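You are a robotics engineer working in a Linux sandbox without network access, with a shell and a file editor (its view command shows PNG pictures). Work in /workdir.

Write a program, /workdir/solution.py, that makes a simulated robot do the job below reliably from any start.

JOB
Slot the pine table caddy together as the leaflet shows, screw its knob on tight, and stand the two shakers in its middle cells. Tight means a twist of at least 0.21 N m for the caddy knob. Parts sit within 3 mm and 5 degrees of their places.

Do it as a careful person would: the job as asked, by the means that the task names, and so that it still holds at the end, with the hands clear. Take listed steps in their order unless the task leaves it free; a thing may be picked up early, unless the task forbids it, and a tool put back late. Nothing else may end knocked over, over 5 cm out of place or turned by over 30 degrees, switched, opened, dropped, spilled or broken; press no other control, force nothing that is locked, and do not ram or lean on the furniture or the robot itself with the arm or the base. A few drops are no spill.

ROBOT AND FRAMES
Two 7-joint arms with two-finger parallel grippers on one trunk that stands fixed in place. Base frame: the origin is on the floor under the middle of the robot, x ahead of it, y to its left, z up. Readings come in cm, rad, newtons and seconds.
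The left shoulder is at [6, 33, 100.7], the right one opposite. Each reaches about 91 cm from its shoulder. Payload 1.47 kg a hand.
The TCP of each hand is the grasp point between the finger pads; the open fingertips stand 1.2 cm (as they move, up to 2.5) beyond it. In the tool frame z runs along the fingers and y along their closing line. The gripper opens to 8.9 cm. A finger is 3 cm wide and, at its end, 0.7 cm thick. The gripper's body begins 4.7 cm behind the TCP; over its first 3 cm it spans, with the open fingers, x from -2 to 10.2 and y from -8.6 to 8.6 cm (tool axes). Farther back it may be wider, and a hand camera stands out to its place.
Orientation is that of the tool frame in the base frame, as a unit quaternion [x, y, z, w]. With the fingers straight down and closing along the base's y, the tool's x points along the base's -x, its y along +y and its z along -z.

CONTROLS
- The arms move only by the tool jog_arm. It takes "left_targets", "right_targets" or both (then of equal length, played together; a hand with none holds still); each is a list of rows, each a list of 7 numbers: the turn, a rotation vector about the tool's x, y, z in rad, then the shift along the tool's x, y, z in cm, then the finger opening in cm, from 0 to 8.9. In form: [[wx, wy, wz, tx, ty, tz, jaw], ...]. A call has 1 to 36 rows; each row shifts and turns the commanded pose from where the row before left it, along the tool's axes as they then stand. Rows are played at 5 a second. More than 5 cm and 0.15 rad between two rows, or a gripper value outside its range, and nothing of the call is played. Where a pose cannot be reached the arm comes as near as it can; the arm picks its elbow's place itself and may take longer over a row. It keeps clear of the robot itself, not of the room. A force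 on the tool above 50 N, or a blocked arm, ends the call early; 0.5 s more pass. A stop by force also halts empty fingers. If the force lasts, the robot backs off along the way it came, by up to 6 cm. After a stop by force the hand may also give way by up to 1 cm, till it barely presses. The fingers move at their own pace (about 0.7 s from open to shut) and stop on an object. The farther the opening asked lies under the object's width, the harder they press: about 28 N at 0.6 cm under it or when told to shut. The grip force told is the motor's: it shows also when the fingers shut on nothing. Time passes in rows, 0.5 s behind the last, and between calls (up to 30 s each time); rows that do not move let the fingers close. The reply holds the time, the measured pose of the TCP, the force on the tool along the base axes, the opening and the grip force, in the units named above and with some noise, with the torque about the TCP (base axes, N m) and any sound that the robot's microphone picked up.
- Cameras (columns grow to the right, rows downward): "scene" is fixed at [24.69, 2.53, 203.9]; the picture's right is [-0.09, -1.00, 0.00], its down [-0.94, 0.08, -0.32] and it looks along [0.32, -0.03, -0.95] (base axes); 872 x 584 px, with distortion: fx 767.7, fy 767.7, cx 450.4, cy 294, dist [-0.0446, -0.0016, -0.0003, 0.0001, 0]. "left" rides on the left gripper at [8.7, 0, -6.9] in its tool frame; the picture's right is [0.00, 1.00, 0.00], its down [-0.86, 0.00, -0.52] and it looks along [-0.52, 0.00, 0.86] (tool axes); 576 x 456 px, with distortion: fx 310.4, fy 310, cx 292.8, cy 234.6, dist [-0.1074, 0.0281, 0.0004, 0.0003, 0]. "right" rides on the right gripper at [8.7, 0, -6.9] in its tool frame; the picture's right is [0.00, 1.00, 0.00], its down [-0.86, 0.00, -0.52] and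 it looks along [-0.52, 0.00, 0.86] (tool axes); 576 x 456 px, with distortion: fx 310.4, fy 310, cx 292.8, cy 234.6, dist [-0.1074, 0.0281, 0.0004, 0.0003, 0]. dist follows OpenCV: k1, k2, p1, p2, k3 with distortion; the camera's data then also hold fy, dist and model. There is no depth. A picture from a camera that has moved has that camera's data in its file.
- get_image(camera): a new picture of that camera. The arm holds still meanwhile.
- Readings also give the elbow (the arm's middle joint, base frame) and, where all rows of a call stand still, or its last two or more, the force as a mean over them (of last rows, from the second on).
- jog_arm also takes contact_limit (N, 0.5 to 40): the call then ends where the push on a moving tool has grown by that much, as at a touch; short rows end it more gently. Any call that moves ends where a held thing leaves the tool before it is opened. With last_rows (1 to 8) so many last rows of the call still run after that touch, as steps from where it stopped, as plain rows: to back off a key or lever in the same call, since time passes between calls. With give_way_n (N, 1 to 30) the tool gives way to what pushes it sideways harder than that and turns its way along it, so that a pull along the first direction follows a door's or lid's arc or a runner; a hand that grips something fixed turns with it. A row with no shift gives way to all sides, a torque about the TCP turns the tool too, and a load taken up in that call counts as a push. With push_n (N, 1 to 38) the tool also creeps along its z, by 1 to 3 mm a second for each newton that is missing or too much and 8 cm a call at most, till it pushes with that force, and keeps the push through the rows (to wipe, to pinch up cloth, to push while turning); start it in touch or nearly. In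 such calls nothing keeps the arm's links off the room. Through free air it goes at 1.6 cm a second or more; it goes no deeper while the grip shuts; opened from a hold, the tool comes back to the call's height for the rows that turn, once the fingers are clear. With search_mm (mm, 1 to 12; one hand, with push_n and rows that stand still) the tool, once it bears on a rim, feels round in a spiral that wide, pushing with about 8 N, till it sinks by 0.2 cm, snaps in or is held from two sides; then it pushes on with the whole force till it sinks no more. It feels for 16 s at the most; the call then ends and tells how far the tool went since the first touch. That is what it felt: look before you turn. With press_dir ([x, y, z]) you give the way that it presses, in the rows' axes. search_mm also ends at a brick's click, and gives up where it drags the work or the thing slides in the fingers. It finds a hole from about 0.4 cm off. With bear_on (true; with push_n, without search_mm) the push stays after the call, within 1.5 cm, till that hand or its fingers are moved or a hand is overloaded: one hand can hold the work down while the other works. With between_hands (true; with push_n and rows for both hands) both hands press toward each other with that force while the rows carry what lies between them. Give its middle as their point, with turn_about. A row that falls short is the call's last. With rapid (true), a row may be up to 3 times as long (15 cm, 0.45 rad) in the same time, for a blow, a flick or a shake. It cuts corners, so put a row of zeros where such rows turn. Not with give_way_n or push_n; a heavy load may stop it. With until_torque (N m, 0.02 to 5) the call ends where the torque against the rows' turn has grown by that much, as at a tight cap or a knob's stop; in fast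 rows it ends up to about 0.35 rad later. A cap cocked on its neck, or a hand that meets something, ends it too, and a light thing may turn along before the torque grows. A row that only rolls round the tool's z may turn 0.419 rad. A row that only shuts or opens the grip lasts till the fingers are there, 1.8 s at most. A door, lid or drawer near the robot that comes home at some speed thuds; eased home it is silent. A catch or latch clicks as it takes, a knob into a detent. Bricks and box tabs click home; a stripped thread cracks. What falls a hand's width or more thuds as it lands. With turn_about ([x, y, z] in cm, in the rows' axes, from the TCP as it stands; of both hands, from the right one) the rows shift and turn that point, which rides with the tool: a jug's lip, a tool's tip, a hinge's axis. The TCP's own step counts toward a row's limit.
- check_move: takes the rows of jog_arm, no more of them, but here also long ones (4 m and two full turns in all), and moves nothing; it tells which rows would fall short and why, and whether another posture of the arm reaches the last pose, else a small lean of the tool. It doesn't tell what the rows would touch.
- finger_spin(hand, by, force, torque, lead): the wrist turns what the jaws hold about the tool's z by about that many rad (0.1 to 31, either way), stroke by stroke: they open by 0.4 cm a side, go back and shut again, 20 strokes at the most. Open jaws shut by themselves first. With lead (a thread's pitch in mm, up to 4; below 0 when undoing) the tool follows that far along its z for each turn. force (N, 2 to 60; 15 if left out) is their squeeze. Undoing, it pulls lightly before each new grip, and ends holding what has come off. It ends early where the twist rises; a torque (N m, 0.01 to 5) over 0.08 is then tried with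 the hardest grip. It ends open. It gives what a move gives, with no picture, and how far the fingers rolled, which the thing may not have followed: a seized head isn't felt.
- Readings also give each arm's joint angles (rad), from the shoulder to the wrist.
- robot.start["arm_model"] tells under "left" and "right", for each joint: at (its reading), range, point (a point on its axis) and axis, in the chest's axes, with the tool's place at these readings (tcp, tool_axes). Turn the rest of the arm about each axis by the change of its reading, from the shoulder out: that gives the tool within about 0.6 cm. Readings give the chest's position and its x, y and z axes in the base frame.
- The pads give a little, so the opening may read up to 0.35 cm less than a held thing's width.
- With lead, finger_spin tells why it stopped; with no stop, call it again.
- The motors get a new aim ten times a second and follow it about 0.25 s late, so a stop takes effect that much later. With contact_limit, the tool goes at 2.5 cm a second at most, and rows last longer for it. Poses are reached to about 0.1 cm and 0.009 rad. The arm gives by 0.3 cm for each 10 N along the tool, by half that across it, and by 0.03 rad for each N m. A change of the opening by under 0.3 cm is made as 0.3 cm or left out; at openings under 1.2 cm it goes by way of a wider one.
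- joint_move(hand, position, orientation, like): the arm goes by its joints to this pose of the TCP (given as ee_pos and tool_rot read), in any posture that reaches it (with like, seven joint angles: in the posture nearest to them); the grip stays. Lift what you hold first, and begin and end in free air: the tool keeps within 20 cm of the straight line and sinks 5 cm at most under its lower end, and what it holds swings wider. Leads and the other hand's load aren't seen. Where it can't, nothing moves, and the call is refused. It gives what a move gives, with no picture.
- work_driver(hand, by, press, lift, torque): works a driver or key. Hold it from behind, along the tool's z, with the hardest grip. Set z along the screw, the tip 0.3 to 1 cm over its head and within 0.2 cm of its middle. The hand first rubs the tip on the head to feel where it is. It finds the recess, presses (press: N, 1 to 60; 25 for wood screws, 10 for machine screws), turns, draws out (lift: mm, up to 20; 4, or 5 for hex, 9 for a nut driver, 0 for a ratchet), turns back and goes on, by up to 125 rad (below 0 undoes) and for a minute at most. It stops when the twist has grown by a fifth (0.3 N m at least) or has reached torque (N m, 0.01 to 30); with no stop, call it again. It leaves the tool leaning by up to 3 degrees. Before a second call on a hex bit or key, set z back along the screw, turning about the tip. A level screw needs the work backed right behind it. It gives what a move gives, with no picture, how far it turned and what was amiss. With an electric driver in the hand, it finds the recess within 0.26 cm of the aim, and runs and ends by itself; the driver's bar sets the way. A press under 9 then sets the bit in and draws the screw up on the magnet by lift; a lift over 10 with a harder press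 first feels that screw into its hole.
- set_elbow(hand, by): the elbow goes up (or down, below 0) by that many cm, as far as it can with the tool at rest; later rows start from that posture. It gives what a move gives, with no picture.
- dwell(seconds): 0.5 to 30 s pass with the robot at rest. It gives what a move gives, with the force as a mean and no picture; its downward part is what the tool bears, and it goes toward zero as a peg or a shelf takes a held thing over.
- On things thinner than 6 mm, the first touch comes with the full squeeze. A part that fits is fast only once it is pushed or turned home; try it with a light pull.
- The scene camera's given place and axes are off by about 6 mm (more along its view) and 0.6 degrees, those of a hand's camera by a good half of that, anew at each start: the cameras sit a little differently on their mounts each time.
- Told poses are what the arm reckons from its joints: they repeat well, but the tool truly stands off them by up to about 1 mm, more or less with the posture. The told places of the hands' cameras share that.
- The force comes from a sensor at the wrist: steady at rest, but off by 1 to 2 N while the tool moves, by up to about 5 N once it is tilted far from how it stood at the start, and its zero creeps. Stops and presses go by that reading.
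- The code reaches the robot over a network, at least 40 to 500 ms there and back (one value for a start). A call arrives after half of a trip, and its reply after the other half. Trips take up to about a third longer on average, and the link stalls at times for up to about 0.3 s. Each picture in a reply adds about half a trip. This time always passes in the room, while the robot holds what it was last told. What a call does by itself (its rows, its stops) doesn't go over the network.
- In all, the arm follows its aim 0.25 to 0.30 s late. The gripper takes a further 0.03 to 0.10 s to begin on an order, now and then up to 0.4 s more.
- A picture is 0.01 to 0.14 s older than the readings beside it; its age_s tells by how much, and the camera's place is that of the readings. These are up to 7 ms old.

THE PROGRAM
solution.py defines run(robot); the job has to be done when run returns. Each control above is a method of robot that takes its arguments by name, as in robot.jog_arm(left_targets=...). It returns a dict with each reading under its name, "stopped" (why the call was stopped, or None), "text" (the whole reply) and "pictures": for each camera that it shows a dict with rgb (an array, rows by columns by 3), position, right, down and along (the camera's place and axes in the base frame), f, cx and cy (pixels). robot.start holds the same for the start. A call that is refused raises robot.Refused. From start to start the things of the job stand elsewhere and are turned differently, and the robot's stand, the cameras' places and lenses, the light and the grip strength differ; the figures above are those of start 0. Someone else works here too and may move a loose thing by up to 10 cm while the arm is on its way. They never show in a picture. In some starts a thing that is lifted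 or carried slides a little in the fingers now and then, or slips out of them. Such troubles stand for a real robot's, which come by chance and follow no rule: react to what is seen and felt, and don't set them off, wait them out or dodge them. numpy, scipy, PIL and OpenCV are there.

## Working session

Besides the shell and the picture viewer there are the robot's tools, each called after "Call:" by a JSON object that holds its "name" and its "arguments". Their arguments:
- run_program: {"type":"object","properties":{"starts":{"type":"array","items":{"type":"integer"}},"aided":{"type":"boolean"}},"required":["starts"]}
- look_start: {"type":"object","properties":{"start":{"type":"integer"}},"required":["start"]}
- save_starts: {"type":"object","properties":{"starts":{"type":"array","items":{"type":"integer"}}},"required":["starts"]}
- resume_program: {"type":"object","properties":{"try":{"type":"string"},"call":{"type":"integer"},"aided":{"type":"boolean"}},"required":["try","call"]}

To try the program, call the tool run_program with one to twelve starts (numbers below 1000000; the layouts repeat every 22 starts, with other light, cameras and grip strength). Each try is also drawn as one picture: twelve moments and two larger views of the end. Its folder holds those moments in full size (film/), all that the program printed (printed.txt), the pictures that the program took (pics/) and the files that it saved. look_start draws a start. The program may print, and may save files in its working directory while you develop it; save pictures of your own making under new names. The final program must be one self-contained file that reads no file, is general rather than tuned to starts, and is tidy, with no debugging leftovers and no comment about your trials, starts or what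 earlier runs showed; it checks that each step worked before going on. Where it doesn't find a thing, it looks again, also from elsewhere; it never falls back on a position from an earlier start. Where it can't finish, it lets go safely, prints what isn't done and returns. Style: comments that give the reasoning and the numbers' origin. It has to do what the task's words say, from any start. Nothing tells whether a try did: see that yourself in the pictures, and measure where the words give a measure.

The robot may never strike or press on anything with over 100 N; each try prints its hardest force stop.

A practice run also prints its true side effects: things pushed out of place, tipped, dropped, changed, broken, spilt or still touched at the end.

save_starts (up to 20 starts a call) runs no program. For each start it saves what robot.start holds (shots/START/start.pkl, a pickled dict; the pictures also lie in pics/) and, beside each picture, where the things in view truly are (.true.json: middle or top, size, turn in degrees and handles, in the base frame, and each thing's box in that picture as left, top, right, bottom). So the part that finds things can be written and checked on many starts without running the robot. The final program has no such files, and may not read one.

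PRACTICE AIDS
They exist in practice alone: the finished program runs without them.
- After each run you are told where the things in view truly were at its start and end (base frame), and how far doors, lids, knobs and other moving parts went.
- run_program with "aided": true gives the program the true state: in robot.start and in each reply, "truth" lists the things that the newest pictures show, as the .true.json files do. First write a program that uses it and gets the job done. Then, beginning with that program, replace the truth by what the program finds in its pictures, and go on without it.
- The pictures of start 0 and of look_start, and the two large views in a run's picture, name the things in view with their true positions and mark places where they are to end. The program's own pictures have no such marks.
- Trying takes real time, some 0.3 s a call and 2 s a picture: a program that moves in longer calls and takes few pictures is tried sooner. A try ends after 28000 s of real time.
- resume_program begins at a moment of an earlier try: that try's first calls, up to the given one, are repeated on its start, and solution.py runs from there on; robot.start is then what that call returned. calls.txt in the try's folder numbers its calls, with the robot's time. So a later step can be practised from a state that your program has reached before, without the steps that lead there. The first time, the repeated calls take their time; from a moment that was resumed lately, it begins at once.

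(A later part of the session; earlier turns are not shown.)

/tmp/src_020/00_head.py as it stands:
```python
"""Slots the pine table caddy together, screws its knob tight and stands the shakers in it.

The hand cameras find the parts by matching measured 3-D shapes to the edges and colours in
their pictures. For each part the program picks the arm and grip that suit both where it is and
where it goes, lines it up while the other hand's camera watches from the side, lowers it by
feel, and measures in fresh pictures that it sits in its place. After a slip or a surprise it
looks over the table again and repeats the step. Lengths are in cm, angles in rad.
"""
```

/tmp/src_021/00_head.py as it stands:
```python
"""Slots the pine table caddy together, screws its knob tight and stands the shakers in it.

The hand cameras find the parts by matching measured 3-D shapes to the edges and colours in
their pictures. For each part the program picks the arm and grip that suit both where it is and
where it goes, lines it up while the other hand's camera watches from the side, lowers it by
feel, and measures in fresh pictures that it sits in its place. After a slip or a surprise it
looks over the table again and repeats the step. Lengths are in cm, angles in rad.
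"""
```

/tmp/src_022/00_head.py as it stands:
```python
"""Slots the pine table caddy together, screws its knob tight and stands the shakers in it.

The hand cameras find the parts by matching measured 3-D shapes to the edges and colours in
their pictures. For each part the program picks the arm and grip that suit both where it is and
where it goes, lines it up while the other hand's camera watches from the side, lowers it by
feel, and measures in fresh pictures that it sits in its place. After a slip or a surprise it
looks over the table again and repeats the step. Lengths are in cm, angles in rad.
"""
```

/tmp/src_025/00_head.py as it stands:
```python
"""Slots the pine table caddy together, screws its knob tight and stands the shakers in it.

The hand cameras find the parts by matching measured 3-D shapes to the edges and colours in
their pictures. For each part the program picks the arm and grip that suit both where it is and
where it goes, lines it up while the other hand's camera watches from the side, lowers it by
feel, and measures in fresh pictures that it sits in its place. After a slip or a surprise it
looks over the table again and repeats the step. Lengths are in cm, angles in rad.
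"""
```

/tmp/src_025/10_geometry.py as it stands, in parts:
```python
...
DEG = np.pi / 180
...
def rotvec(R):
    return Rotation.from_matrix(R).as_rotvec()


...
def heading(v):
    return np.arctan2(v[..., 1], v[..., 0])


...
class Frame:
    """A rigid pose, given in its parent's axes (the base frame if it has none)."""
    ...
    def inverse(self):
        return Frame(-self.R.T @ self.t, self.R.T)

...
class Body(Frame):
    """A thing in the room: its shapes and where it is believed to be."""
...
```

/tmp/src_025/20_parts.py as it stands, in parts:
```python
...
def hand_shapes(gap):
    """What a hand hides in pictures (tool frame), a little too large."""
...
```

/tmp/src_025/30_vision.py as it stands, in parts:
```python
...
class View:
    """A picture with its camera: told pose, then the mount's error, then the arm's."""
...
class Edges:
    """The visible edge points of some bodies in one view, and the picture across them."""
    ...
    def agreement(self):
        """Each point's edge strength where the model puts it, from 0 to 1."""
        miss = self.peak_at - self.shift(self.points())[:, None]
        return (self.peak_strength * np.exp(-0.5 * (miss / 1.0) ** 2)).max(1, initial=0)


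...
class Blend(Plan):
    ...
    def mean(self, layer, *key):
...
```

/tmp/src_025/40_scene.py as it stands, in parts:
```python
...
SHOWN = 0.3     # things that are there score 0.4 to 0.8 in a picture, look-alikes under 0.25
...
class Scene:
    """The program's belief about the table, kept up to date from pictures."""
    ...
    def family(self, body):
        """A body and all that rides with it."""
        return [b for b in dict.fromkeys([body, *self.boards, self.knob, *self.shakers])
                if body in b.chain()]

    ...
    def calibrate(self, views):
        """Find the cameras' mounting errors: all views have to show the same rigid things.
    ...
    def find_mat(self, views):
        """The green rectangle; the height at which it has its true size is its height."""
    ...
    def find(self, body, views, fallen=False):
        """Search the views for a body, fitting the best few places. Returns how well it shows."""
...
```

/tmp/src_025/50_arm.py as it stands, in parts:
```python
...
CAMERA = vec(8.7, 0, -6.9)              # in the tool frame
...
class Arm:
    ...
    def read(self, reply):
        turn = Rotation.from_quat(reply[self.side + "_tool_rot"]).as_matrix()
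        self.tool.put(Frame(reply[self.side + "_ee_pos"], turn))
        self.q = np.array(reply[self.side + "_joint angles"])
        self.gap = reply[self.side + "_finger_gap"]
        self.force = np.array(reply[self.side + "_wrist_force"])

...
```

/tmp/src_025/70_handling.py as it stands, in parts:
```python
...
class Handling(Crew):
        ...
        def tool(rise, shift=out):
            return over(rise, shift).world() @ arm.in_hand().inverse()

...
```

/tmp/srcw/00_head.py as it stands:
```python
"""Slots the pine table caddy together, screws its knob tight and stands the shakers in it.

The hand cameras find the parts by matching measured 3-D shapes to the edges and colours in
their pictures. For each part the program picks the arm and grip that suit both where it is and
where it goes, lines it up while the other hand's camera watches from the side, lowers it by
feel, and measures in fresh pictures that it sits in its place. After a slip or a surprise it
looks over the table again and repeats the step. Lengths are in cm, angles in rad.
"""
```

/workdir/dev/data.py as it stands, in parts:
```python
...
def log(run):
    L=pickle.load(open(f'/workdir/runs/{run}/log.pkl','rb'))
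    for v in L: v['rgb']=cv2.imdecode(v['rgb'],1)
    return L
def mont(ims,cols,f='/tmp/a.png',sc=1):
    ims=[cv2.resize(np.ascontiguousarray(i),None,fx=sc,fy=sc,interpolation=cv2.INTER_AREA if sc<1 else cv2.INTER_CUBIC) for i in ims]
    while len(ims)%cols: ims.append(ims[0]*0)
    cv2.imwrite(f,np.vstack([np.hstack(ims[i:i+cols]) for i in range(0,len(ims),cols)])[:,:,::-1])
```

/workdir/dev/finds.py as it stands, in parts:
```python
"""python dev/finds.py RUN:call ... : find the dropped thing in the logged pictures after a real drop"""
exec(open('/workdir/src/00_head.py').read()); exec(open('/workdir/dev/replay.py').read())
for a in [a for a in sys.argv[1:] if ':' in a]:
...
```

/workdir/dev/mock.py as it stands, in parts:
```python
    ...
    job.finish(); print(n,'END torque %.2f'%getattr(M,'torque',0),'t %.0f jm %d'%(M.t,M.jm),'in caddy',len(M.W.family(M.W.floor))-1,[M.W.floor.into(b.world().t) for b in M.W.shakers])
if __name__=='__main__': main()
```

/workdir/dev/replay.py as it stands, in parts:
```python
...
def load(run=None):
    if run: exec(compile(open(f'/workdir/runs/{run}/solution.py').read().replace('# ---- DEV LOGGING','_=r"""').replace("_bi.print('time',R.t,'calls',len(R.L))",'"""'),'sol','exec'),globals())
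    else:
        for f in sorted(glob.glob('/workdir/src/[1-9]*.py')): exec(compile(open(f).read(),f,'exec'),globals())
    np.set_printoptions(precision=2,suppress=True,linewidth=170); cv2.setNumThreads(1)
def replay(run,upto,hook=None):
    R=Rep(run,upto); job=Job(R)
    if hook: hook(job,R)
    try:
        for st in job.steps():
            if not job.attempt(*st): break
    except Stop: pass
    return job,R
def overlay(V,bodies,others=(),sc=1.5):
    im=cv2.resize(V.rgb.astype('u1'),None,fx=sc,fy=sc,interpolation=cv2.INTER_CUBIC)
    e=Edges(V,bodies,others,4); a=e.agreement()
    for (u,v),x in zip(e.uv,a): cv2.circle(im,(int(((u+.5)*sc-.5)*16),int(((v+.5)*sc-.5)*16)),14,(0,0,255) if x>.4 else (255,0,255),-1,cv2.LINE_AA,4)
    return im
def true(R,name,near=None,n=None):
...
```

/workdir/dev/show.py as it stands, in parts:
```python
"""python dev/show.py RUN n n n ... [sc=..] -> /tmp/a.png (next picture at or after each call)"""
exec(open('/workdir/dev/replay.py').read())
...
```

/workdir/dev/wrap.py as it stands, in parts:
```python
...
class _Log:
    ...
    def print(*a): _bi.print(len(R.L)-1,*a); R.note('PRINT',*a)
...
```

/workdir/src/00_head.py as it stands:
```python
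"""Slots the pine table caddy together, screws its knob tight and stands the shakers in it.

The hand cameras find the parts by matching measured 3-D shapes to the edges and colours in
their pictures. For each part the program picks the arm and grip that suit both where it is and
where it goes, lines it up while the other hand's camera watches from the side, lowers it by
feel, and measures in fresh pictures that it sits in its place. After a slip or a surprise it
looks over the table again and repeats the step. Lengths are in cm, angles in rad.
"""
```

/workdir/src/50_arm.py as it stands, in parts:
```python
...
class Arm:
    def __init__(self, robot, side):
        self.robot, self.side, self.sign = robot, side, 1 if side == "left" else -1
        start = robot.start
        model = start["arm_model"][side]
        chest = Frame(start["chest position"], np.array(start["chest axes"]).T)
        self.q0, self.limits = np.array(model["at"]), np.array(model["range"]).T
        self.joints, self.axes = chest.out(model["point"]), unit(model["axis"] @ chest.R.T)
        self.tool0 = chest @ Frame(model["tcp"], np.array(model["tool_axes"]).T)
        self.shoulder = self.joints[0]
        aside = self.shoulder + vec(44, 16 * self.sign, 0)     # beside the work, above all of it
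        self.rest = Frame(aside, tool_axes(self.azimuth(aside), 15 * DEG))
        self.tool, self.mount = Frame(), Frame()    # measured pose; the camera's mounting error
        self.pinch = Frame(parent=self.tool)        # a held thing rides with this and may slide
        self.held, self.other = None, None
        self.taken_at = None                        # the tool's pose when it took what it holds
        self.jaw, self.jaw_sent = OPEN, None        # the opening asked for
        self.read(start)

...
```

```bash
cd /workdir
cat /tmp/o1.txt | cut -c1-200 | head -30; ls runs/025_start107 runs/025_start107/pics | head -40; head -30 runs/025_start107/calls.txt | cut -c1-200; grep -l "agree" runs/*/printed.txt
```

```text
   SLIP pepper shaker
   fell to mat [-11.81  -7.26   8.84] axes up [-0.49 -0.77  0.42]
stand shaker 2 in its cell: the shaker slipped out of the fingers
put_aside shaker at floor-frame [-5.11  4.46  8.7 ] axis [0.92 0.   0.38] tipped False held [False, False]
  grips 5694 free 2491 best room 1.51
   left reach 1151 uncrowded 252
   right reach 2477 uncrowded 252
stand shaker 2 in its cell: there is no way to put the shaker aside
put_aside shaker at floor-frame [-6.01  4.36  9.93] axis [-0.8  -0.07 -0.59] tipped True held [False, False]
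  grips 5216 free 3158 best room 2.94
   left reach 1476 uncrowded 235
   right reach 3158 uncrowded 235
stand shaker 2 in its cell: there is no way to put the shaker aside
put_aside shaker at floor-frame [-6.05  4.21  9.95] axis [-0.85  0.06 -0.52] tipped True held [False, False]
  grips 5372 free 3494 best room 2.77
   left reach 1801 uncrowded 265
   right reach 3457 uncrowded 265
stand shaker 2 in its cell: the shaker met something above the table
put_aside shaker at floor-frame [-6.41  4.57 15.14] axis [-0.93  0.04 -0.36] tipped False held [False, True]
  grips 5682 free 5681 best room 6.06
   left reach 2945 uncrowded 400
   right reach 5677 uncrowded 400
   !! call 401 HIT pepper shaker in cutting board -0.24
stand shaker 2 in its cell: the shaker met something above the table
put_aside shaker at floor-frame [-6.45  4.56 15.15] axis [-0.93  0.05 -0.36] tipped False held [False, True]
  grips 5680 free 5679 best room 6.09
   left reach 2939 uncrowded 400
   right reach 5675 uncrowded 400
   !! call 420 HIT pepper shaker in cutting board -0.27
stand shaker 2 in its cell: the shaker met something above the table
runs/025_start107:
calls.txt
film
film.png
pics
printed.txt
solution.py

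runs/025_start107/pics:
000_left.json
000_left.png
000_right.json
000_right.png
000_scene.json
000_scene.png
004_left.json
004_left.png
005_right.json
005_right.png
009_left.json
009_left.png
012_left.json
012_left.png
014_left.json
014_left.png
017_left.json
017_left.png
021_right.json
021_right.png
023_right.json
023_right.png
026_right.json
026_right.png
028_right.json
028_right.png
032_left.json
032_left.png
033_right.json
033_right.png
037_left.json
1 3.3 s joint_move
2 7.7 s joint_move
3 8.1 s get_image
4 8.7 s get_image
5 17.0 s jog_arm
6 21.3 s jog_arm
7 21.6 s get_image
8 25.3 s jog_arm
9 25.7 s get_image
10 29.3 s jog_arm
11 29.6 s get_image
12 34.5 s jog_arm
13 34.9 s get_image
14 38.8 s jog_arm
15 42.8 s jog_arm
16 43.1 s get_image
17 46.8 s jog_arm
18 47.1 s get_image
19 50.8 s jog_arm
20 51.1 s get_image
21 54.0 s jog_arm
22 54.4 s get_image
23 77.5 s joint_move
24 80.7 s joint_move
25 81.0 s get_image
26 81.5 s get_image
27 91.8 s jog_arm
28 95.9 s jog_arm
29 96.2 s get_image
30 100.0 s jog_arm
runs/025_start103/printed.txt
runs/025_start104/printed.txt
runs/025_start107/printed.txt
```

```bash
cd /workdir; cat runs/025_start107/pics/004_left.json; echo; cat > /tmp/s1.py <<'E'
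exec(open('/workdir/src/00_head.py').read()); exec(open('/workdir/dev/replay.py').read()); load()
import json
def pic(run,name):
    d=json.load(open(f'/workdir/runs/{run}/pics/{name}.json')); d['rgb']=cv2.imread(f'/workdir/runs/{run}/pics/{name}.png')[...,::-1]
    cam=Frame(d['position'],np.array([d[k] for k in ('right','down','along')]).T)
    mount=Frame(CAMERA,np.array([[0,1,0],[-.856,0,-.5169],[-.5169,0,.856]]).T); tool=cam@mount.inverse()
    return View(d,Frame(),[Body('hand',hand_shapes(8.9),tool.t,tool.R)])
if __name__=='__main__':
  for run in sys.argv[1:]:
    for use in (1,0):
        views=[pic(run,n) for n in ('004_left','005_right')]; s=Scene(); s.find_mat(views); op=Scene.opacity; log=[]
        def opacity(b,sc):
            v=op(b,sc); log.append('%.2f'%v); return v if use else 1
        s.opacity=opacity
        for b in (s.floor,s.long_rack,s.short_rack):
            log.clear(); r=s.find(b,views); print(run,'opacity' if use else 'plain  ',b.name,'%.2f'%r,b.t,'%.0f'%(heading(b.R[:,0])/DEG),' '.join(log))
E
python /tmp/s1.py 025_start107 025_start103 025_start104
```

```text
{"position": [59.96, 28.01, 118.1], "right": [0.0015, -1.0, -0.0021], "down": [-1.0, -0.0015, 0.0], "along": [-0.0, 0.0021, -1.0], "f": 310.4, "cx": 292.8, "cy": 234.6, "fy": 310.0, "dist": [-0.1074, 0.0281, 0.0004, 0.0003, 0], "model": "radial", "age_s": 0.042}
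025_start107 opacity caddy floor 0.81 [74.23  9.22 74.78] 90 1.00
025_start107 opacity long rack 0.58 [69.14 35.47 74.96] 180 1.00
025_start107 opacity short rack 0.69 [ 74.64 -16.13  74.76] -0 1.00
025_start107 plain   caddy floor 0.81 [74.23  9.22 74.78] 90 1.00
025_start107 plain   long rack 0.58 [69.14 35.47 74.96] 180 1.00
025_start107 plain   short rack 0.69 [ 74.64 -16.13  74.76] -0 1.00
025_start103 opacity caddy floor 0.58 [73.83 -3.99 74.28] 91 1.00
025_start103 opacity long rack 0.55 [68.07 23.82 74.5 ] 1 1.00
025_start103 opacity short rack 0.73 [ 74.75 -29.27  74.45] 1 1.00
025_start103 plain   caddy floor 0.58 [73.83 -3.99 74.28] 91 1.00
025_start103 plain   long rack 0.55 [68.07 23.82 74.5 ] 1 1.00
025_start103 plain   short rack 0.73 [ 74.75 -29.27  74.45] 1 1.00
025_start104 opacity caddy floor 0.81 [73.23  8.04 74.64] 86 1.00
025_start104 opacity long rack 0.68 [70.28 32.92 74.62] -1 1.00
025_start104 opacity short rack 0.73 [ 74.85 -18.42  74.84] -1 1.00
025_start104 plain   caddy floor 0.81 [73.23  8.04 74.64] 86 1.00
025_start104 plain   long rack 0.68 [70.28 32.92 74.62] -1 1.00
025_start104 plain   short rack 0.73 [ 74.85 -18.42  74.84] -1 1.00
```

```bash
cd /workdir; cat > /tmp/s2.py <<'E'
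exec(open('/tmp/s1.py').read().split("if __name__")[0])
def survey_pics(run,k):
    names=sorted(f[:-4] for f in os.listdir(f'/workdir/runs/{run}/pics') if f.endswith('png') and not f.startswith('000'))
    return names[10*k:10*k+10]
def mk(run,k,mounts):
    vs=[]
    for n in survey_pics(run,k):
        v=pic(run,n); v.mount=mounts[n[4]]; vs.append(v)
    return vs
def show(s,mounts):
    for root in (s.floor,s.long_rack,s.short_rack): print('    ',root.name,root.t,'%.1f'%(heading(root.R[:,0])/DEG),' '.join('%.2f'%s.scores[b][0] for b in s.family(root)))
    print('     mat %.2f'%s.scores[s.mat][0],s.mat.t,[np.r_[m.t,rotvec(m.R)/DEG] for m in mounts.values()])
if __name__=='__main__':
  for a in sys.argv[1:]:
    run,ks=a.split(':'); mounts={'l':Frame(),'r':Frame()}; s=Scene()
    for k in range(int(ks)):
        views=mk(run,k,mounts); print(run,k,s.find_mat(views[:2]),[('%.2f'%s.find(b,views[:2]),b.t.round(1),round(heading(b.R[:,0])/DEG)) for b in (s.floor,s.long_rack,s.short_rack)])
        for _ in range(3):
            poor=[b for b,sc in s.calibrate(views).items() if sc<SHOWN*(1.5 if k<2 else 1)]; show(s,mounts)
            if not poor or not all(s.find(b,views[:2]) for b in poor): break
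E
(python /tmp/s2.py 025_start107:3 > /tmp/o1.txt 2>&1) & python /tmp/s2.py 025_start103:2 025_start104:1 > /tmp/o2.txt 2>&1; wait; cat /tmp/o1.txt /tmp/o2.txt
```

```text
025_start107 0 True [('0.81', array([74.2,  9.2, 74.8]), 90), ('0.58', array([69.1, 35.5, 75. ]), 180), ('0.69', array([ 74.6, -16.1,  74.8]), 0)]
     caddy floor [73.99  9.04 74.71] 90.1 0.81
     long rack [68.96 35.29 74.73] 180.0 0.63 0.21 0.67 0.23
     short rack [ 74.51 -16.23  74.74] 0.2 0.64 0.72 0.69 0.68 0.66
     mat 0.87 [68.99  8.98 74.71] [array([0.15, 0.12, 0.15, 0.22, 0.06, 0.09]), array([ 0.25, -0.15,  0.22, -0.03,  0.06, -0.2 ])]
     caddy floor [74.    9.04 74.69] 90.1 0.81
     long rack [68.95 35.28 74.71] 180.0 0.61 0.26 0.66 0.23
     short rack [ 74.53 -16.24  74.73] 0.2 0.64 0.72 0.68 0.68 0.66
     mat 0.87 [68.99  8.97 74.69] [array([0.14, 0.12, 0.16, 0.21, 0.07, 0.07]), array([ 0.25, -0.15,  0.24, -0.02,  0.07, -0.22])]
     caddy floor [73.99  9.03 74.71] 90.1 0.81
     long rack [68.97 35.11 74.74] 179.9 0.55 0.26 0.66 0.19
     short rack [ 74.52 -16.24  74.75] 0.2 0.65 0.72 0.69 0.68 0.66
     mat 0.87 [68.99  8.95 74.71] [array([0.16, 0.15, 0.14, 0.25, 0.05, 0.07]), array([ 0.23, -0.15,  0.22, -0.04,  0.11, -0.21])]
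025_start107 1 True [('0.82', array([74.1,  9. , 74.6]), 90), ('0.37', array([69.1, 35.1, 74.3]), -180), ('0.69', array([ 74.6, -16.4,  74.6]), 0)]
     caddy floor [74.02  9.03 74.67] 90.1 0.82
     long rack [68.98 35.09 74.5 ] -179.8 0.50 0.27 0.64 0.25
     short rack [ 74.55 -16.24  74.69] 0.1 0.62 0.72 0.69 0.70 0.67
     mat 0.87 [69.01  8.99 74.67] [array([0.15, 0.15, 0.22, 0.33, 0.07, 0.05]), array([ 0.27, -0.12,  0.27,  0.06,  0.05, -0.23])]
     caddy floor [74.    9.04 74.7 ] 90.1 0.82
     long rack [62.25 35.06 74.63] -0.1 0.41 0.51 0.52 0.47
     short rack [ 74.52 -16.25  74.72] 0.1 0.62 0.73 0.69 0.70 0.67
     mat 0.86 [69.    8.95 74.7 ] [array([0.18, 0.15, 0.19, 0.3 , 0.03, 0.07]), array([ 0.25, -0.11,  0.24,  0.05,  0.07, -0.2 ])]
025_start107 2 True [('0.77', array([74.4,  9. , 74.7]), 90), ('0.43', array([63.6, 35.2, 74.9]), 180), ('0.67', array([ 74.8, -16.3,  74.7]), 0)]
     caddy floor [74.    9.06 74.7 ] 90.1 0.81
     long rack [62.46 35.16 74.81] -180.0 0.36 0.12 0.34 0.22
     short rack [ 74.52 -16.23  74.76] 0.2 0.62 0.71 0.68 0.67 0.67
     mat 0.86 [68.99  8.95 74.7 ] [array([0.15, 0.13, 0.14, 0.18, 0.05, 0.07]), array([ 0.23, -0.16,  0.21, -0.06,  0.1 , -0.23])]
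     caddy floor [73.99  9.05 74.71] 90.1 0.81
     long rack [72.52 35.07 74.91] -179.8 0.39 0.12 0.23 0.17
     short rack [ 74.51 -16.21  74.77] 0.1 0.61 0.71 0.68 0.67 0.67
     mat 0.86 [68.99  9.08 74.71] [array([0.16, 0.11, 0.17, 0.18, 0.07, 0.08]), array([ 0.23, -0.14,  0.24, -0.02,  0.08, -0.21])]
     caddy floor [74.    9.05 74.71] 90.1 0.81
     long rack [73.56 35.07 74.89] -180.0 0.35 0.11 0.23 0.18
     short rack [ 74.51 -16.21  74.77] 0.1 0.61 0.71 0.68 0.68 0.67
     mat 0.86 [69.    9.08 74.71] [array([0.16, 0.11, 0.17, 0.18, 0.07, 0.08]), array([ 0.23, -0.14,  0.24, -0.02,  0.08, -0.2 ])]
025_start103 0 True [('0.58', array([73.8, -4. , 74.3]), 91), ('0.55', array([68.1, 23.8, 74.5]), 1), ('0.73', array([ 74.7, -29.3,  74.4]), 1)]
     caddy floor [74.26 -3.44 73.95] 90.9 0.66
     long rack [68.79 23.51 74.08] 0.6 0.49 0.32 0.42 0.60
     short rack [ 75.2  -28.71  73.97] 1.1 0.57 0.59 0.66 0.71 0.67
     mat 0.80 [69.24 -3.61 73.95] [array([-0.43, -0.28,  0.61,  0.15,  0.15,  0.42]), array([ 0.28, -0.07,  0.89, -0.04, -0.59,  0.38])]
     caddy floor [74.17 -3.04 74.63] 91.2 0.81
     long rack [68.64 23.17 74.65] 0.6 0.56 0.39 0.71 0.76
     short rack [ 75.17 -28.28  74.65] 1.2 0.69 0.75 0.75 0.74 0.69
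     mat 0.85 [69.15 -3.17 74.63] [array([-0.34, -0.12, -0.11,  0.13,  0.15,  0.16]), array([ 0.15,  0.  ,  0.16,  0.05, -0.46,  0.14])]
     caddy floor [74.18 -3.05 74.65] 91.2 0.81
     long rack [68.65 22.9  74.69] 0.3 0.56 0.70 0.72 0.75
     short rack [ 75.18 -28.29  74.67] 1.2 0.69 0.75 0.75 0.74 0.69
     mat 0.85 [69.16 -3.2  74.65] [array([-0.34, -0.11, -0.14,  0.13,  0.13,  0.18]), array([ 0.14, -0.01,  0.14,  0.01, -0.43,  0.15])]
025_start103 1 True [('0.68', array([74.1, -3.5, 74.6]), 91), ('0.36', array([68.7, 17.3, 74.4]), -179), ('0.74', array([ 75.1, -28.7,  74.6]), 1)]
     caddy floor [74.29 -3.07 74.41] 91.2 0.77
     long rack [68.85 17.06 74.62] -179.0 0.32 0.54 0.38 0.09
     short rack [ 75.3  -28.3   74.48] 1.3 0.67 0.70 0.75 0.70 0.69
     mat 0.72 [69.36 -7.81 74.41] [array([-0.43, -0.26,  0.12,  0.09,  0.18,  0.14]), array([ 0.14, -0.28,  0.28, -0.23, -0.43,  0.17])]
025_start104 0 True [('0.81', array([73.2,  8. , 74.6]), 86), ('0.68', array([70.3, 32.9, 74.6]), -1), ('0.73', array([ 74.9, -18.4,  74.8]), -1)]
     caddy floor [73.52  8.11 74.5 ] 86.2 0.43
     long rack [70.6  32.97 74.43] -0.9 0.65 0.72 0.71 0.74
     short rack [ 75.25 -18.36  74.51] -0.8 0.70 0.75 0.78 0.75 0.75
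     mat 0.77 [70.16  6.96 74.5 ] [array([-0.07, -0.16, -0.63,  0.26, -0.47,  0.24]), array([-0.07, -0.2 ,  1.02,  0.31, -0.1 , -0.16])]
     caddy floor [73.52  8.11 74.5 ] 86.2 0.43
     long rack [70.6  32.97 74.43] -0.9 0.65 0.72 0.71 0.73
     short rack [ 75.25 -18.36  74.51] -0.8 0.71 0.75 0.78 0.75 0.75
     mat 0.77 [70.16  6.96 74.5 ] [array([-0.07, -0.16, -0.63,  0.26, -0.47,  0.25]), array([-0.07, -0.2 ,  1.02,  0.32, -0.1 , -0.15])]
     caddy floor [73.52  8.11 74.5 ] 86.2 0.43
     long rack [70.6  32.97 74.42] -0.9 0.65 0.72 0.71 0.73
     short rack [ 75.25 -18.36  74.51] -0.8 0.71 0.75 0.78 0.75 0.75
     mat 0.77 [70.16  6.96 74.5 ] [array([-0.07, -0.16, -0.63,  0.26, -0.47,  0.25]), array([-0.07, -0.2 ,  1.02,  0.32, -0.1 , -0.15])]
```

```bash
cd /workdir; ls shots/0/pics; python - <<'E'
import json
d=json.load(open('/workdir/shots/0/pics/000_scene.true.json')); d=d if isinstance(d,list) else d.get('things',d)
for t in d: print({k:t[k] for k in t if k in('name','centre','yaw','turn')})
E
cat > /tmp/s3.py <<'E'
exec(open('/tmp/s2.py').read().split("if __name__")[0])
run='025_start104'; mounts={'l':Frame(),'r':Frame()}; s=Scene(); views=mk(run,0,mounts)
s.find_mat(views[:2]); [s.find(b,views[:2]) for b in (s.floor,s.long_rack,s.short_rack)]
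s.calibrate(views); show(s,mounts)
for v in views:
    e=Edges(v,[s.floor],s.known,3); print(len(e.uv),'%.2f'%e.agreement().mean(),v.slack.t,rotvec(v.slack.R)/DEG)
mont([overlay(v,[s.floor,*s.family(s.long_rack),*s.family(s.short_rack)],s.known,1) for v in views[1:]],3,'/tmp/a.png',1)
mounts2={'l':Frame(),'r':Frame()}; s=Scene(); views=mk(run,1,mounts2)
s.find_mat(views[:2]); [s.find(b,views[:2]) for b in (s.floor,s.long_rack,s.short_rack)]
s.calibrate(views); show(s,mounts2)
E
python /tmp/s3.py
```

```text
000_left.json
000_left.png
000_left.true.json
000_right.json
000_right.png
000_right.true.json
000_scene.json
000_scene.png
000_scene.true.json
{'name': 'caddy floor', 'centre': [73.5, 6.7, 79.7], 'yaw': -21.0}
{'name': 'side rail', 'centre': [70.1, 30.4, 78.0], 'yaw': -1.0}
{'name': 'side rail', 'centre': [70.0, 24.4, 78.0], 'yaw': -1.0}
{'name': 'cross board', 'centre': [75.0, -13.1, 78.2], 'yaw': -1.0}
{'name': 'cross board', 'centre': [74.9, -18.3, 78.2], 'yaw': -1.0}
{'name': 'cross board', 'centre': [74.8, -23.5, 78.2], 'yaw': -1.0}
{'name': 'cross board', 'centre': [74.7, -28.7, 78.2], 'yaw': -1.0}
{'name': 'middle rail', 'centre': [70.2, 36.4, 78.8], 'yaw': -1.0}
{'name': 'salt shaker', 'centre': [58.6, -11.6, 79.5], 'yaw': 143.0}
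{'name': 'pepper shaker', 'centre': [70.2, -37.5, 78.3], 'yaw': 163.0}
{'name': 'caddy knob', 'centre': [52.9, 15.2, 75.5], 'yaw': 176.0}Traceback (most recent call last):
  File "/tmp/s3.py", line 1, in <module>
    exec(open('/tmp/s2.py').read().split("if __name__")[0])
    ~~~~^^^^^^^^^^^^^^^^^^^^^^^^^^^^^^^^^^^^^^^^^^^^^^^^^^^
  File "<string>", line 1
    exec(open('/tmp/s1.py').read().split("
                                         ^
SyntaxError: unterminated string literal (detected at line 1)
```

View /tmp/a.png

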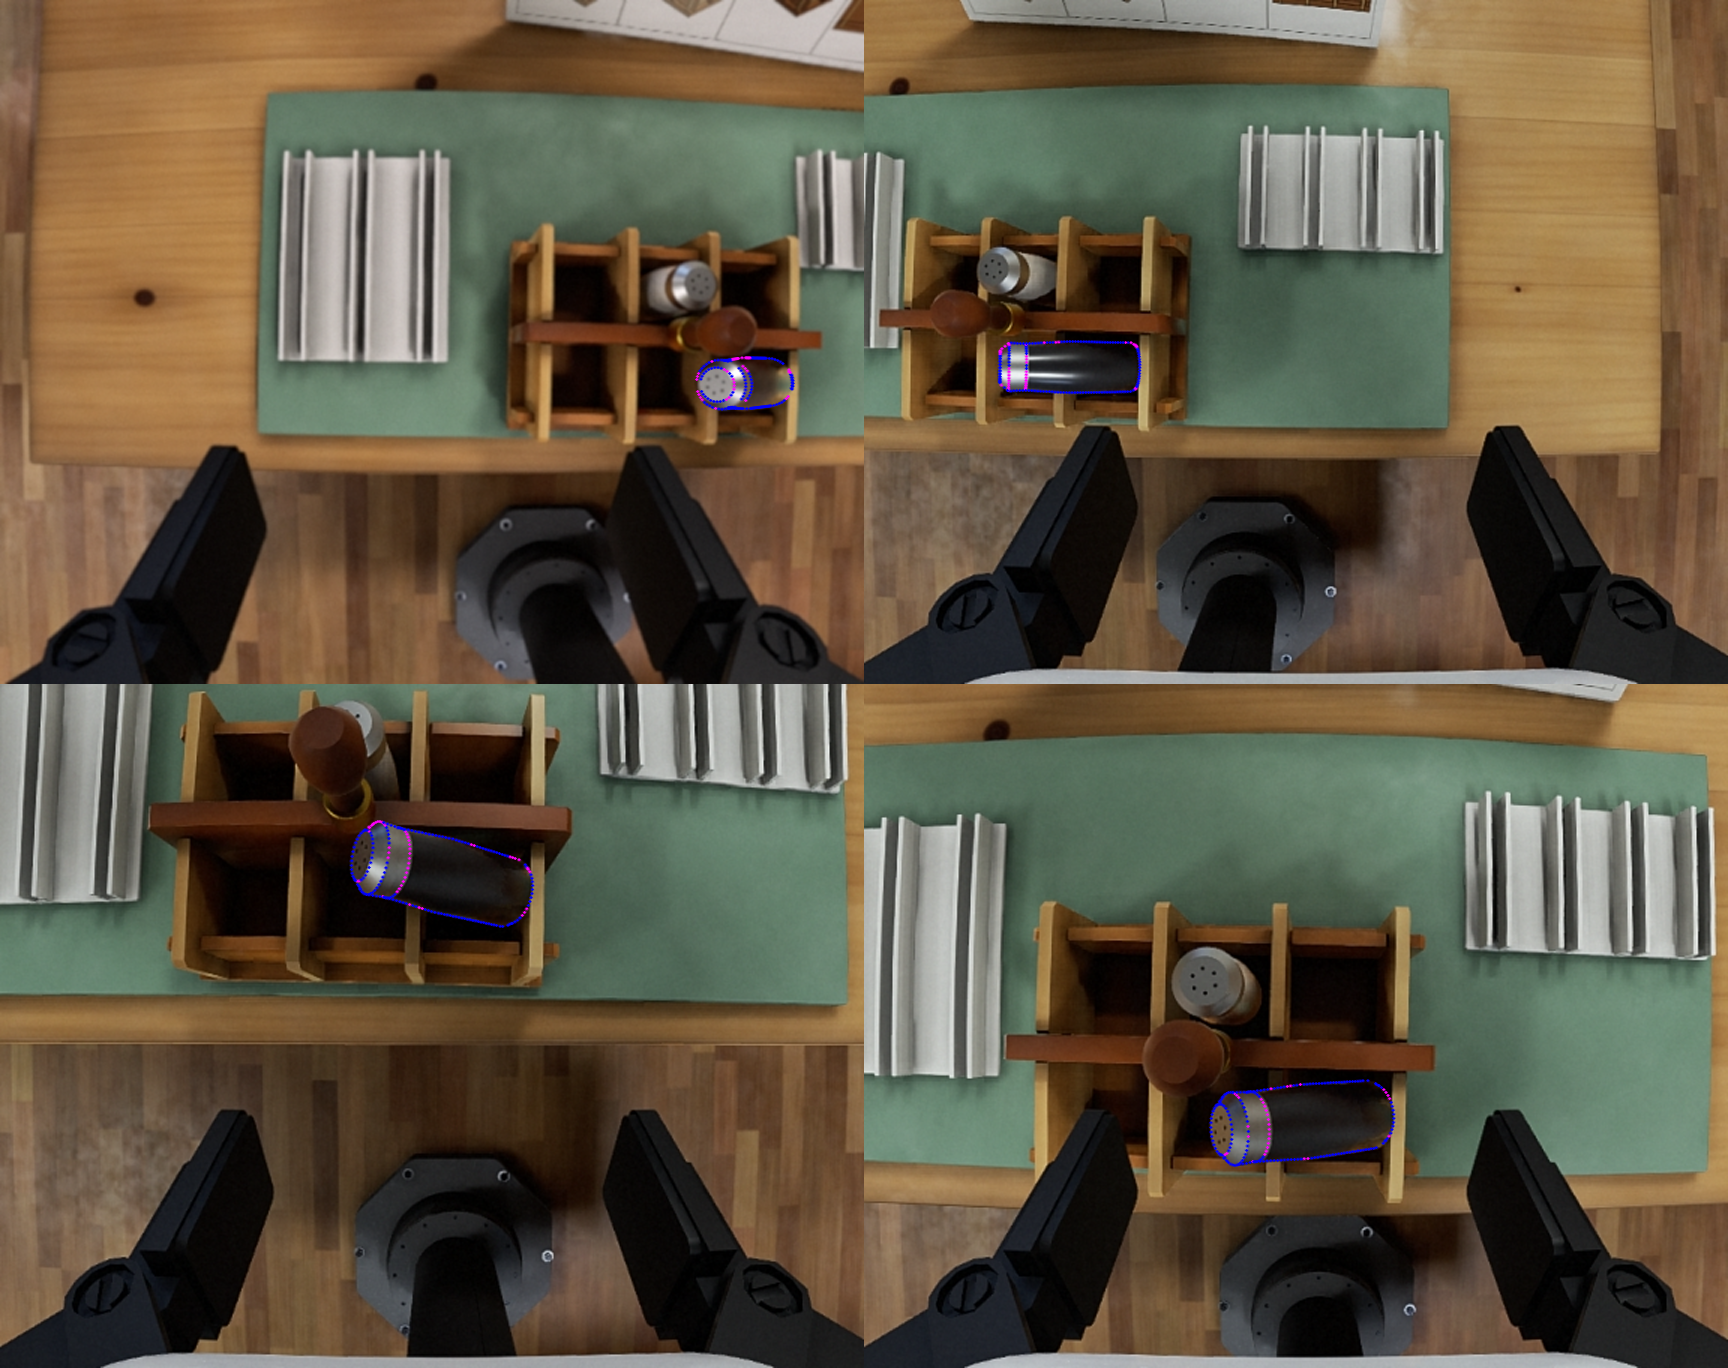

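```bash
cd /workdir; cat > dev/surv.py <<'E'
"""exec this: pic(run,name), mk(run,k,mounts) = the k-th survey's views from a run's pics/, show(scene,mounts)"""
exec(open('/workdir/src/00_head.py').read()); exec(open('/workdir/dev/replay.py').read()); load()
import json
def pic(run,name):
    d=json.load(open(f'/workdir/runs/{run}/pics/{name}.json')); d['rgb']=cv2.imread(f'/workdir/runs/{run}/pics/{name}.png')[...,::-1]
    cam=Frame(d['position'],np.array([d[k] for k in ('right','down','along')]).T)
    mount=Frame(CAMERA,np.array([[0,1,0],[-.856,0,-.5169],[-.5169,0,.856]]).T); tool=cam@mount.inverse()
    return View(d,Frame(),[Body('hand',hand_shapes(8.9),tool.t,tool.R)])
def survey_pics(run,k):
    names=sorted(f[:-4] for f in os.listdir(f'/workdir/runs/{run}/pics') if f.endswith('png') and not f.startswith('000'))
    return names[10*k:10*k+10]
def mk(run,k,mounts):
    vs=[]
    for n in survey_pics(run,k):
        v=pic(run,n); v.mount=mounts[n[4]]; vs.append(v)
    return vs
def show(s,mounts):
    for root in (s.floor,s.long_rack,s.short_rack): print('    ',root.name,root.t,'%.1f'%(heading(root.R[:,0])/DEG),' '.join('%.2f'%s.scores[b][0] for b in s.family(root)))
    print('     mat %.2f'%s.scores[s.mat][0],s.mat.t,[np.r_[m.t,rotvec(m.R)/DEG] for m in mounts.values()])
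E
sed -i "1s/.*/exec(open('\/workdir\/dev\/surv.py').read())/" /tmp/s3.py; python /tmp/s3.py
```

```text
     caddy floor [73.52  8.11 74.5 ] 86.2 0.43
     long rack [70.6  32.97 74.43] -0.9 0.65 0.72 0.71 0.74
     short rack [ 75.25 -18.36  74.51] -0.8 0.70 0.75 0.78 0.75 0.75
     mat 0.77 [70.16  6.96 74.5 ] [array([-0.07, -0.16, -0.63,  0.26, -0.47,  0.24]), array([-0.07, -0.2 ,  1.02,  0.31, -0.1 , -0.16])]
323 0.82 [ 0.03 -0.01 -0.01] [ 0.05 -0.05 -0.01]
400 0.84 [-0.04  0.03  0.01] [-0.07 -0.06  0.02]
448 0.84 [-0.02 -0.03 -0.06] [ 0.01 -0.01 -0.07]
260 0.73 [-0.01 -0.03 -0.02] [ 0.03 -0.01 -0.06]
364 0.83 [-0.01  0.1  -0.  ] [ 0.01 -0.    0.03]
393 0.08 [ 0.01 -0.02  0.08] [-0.09  0.07  0.1 ]
361 0.05 [-0.02  0.02  0.08] [-0.03 -0.03 -0.02]
280 0.01 [-0.02 -0.05 -0.  ] [ 0.05 -0.05  0.04]
427 0.07 [ 0.01 -0.02 -0.14] [ 0.05  0.06 -0.06]
426 0.03 [0.07 0.02 0.06] [0.01 0.07 0.02]
     caddy floor [-2.16  2.34 -3.99] 5.1 0.15
     long rack [70.36 33.15 73.68] -0.3 0.73 0.67 0.66 0.73
     short rack [ 75.91 -18.51  74.28] 0.0 0.63 0.37 0.75 0.68 0.68
     mat 0.48 [70.75  6.9  -3.99] [array([-0.29, -0.44,  0.02,  0.12,  0.34, -0.68]), array([-0.46, -0.76,  1.42,  0.28,  0.98, -0.79])]
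```

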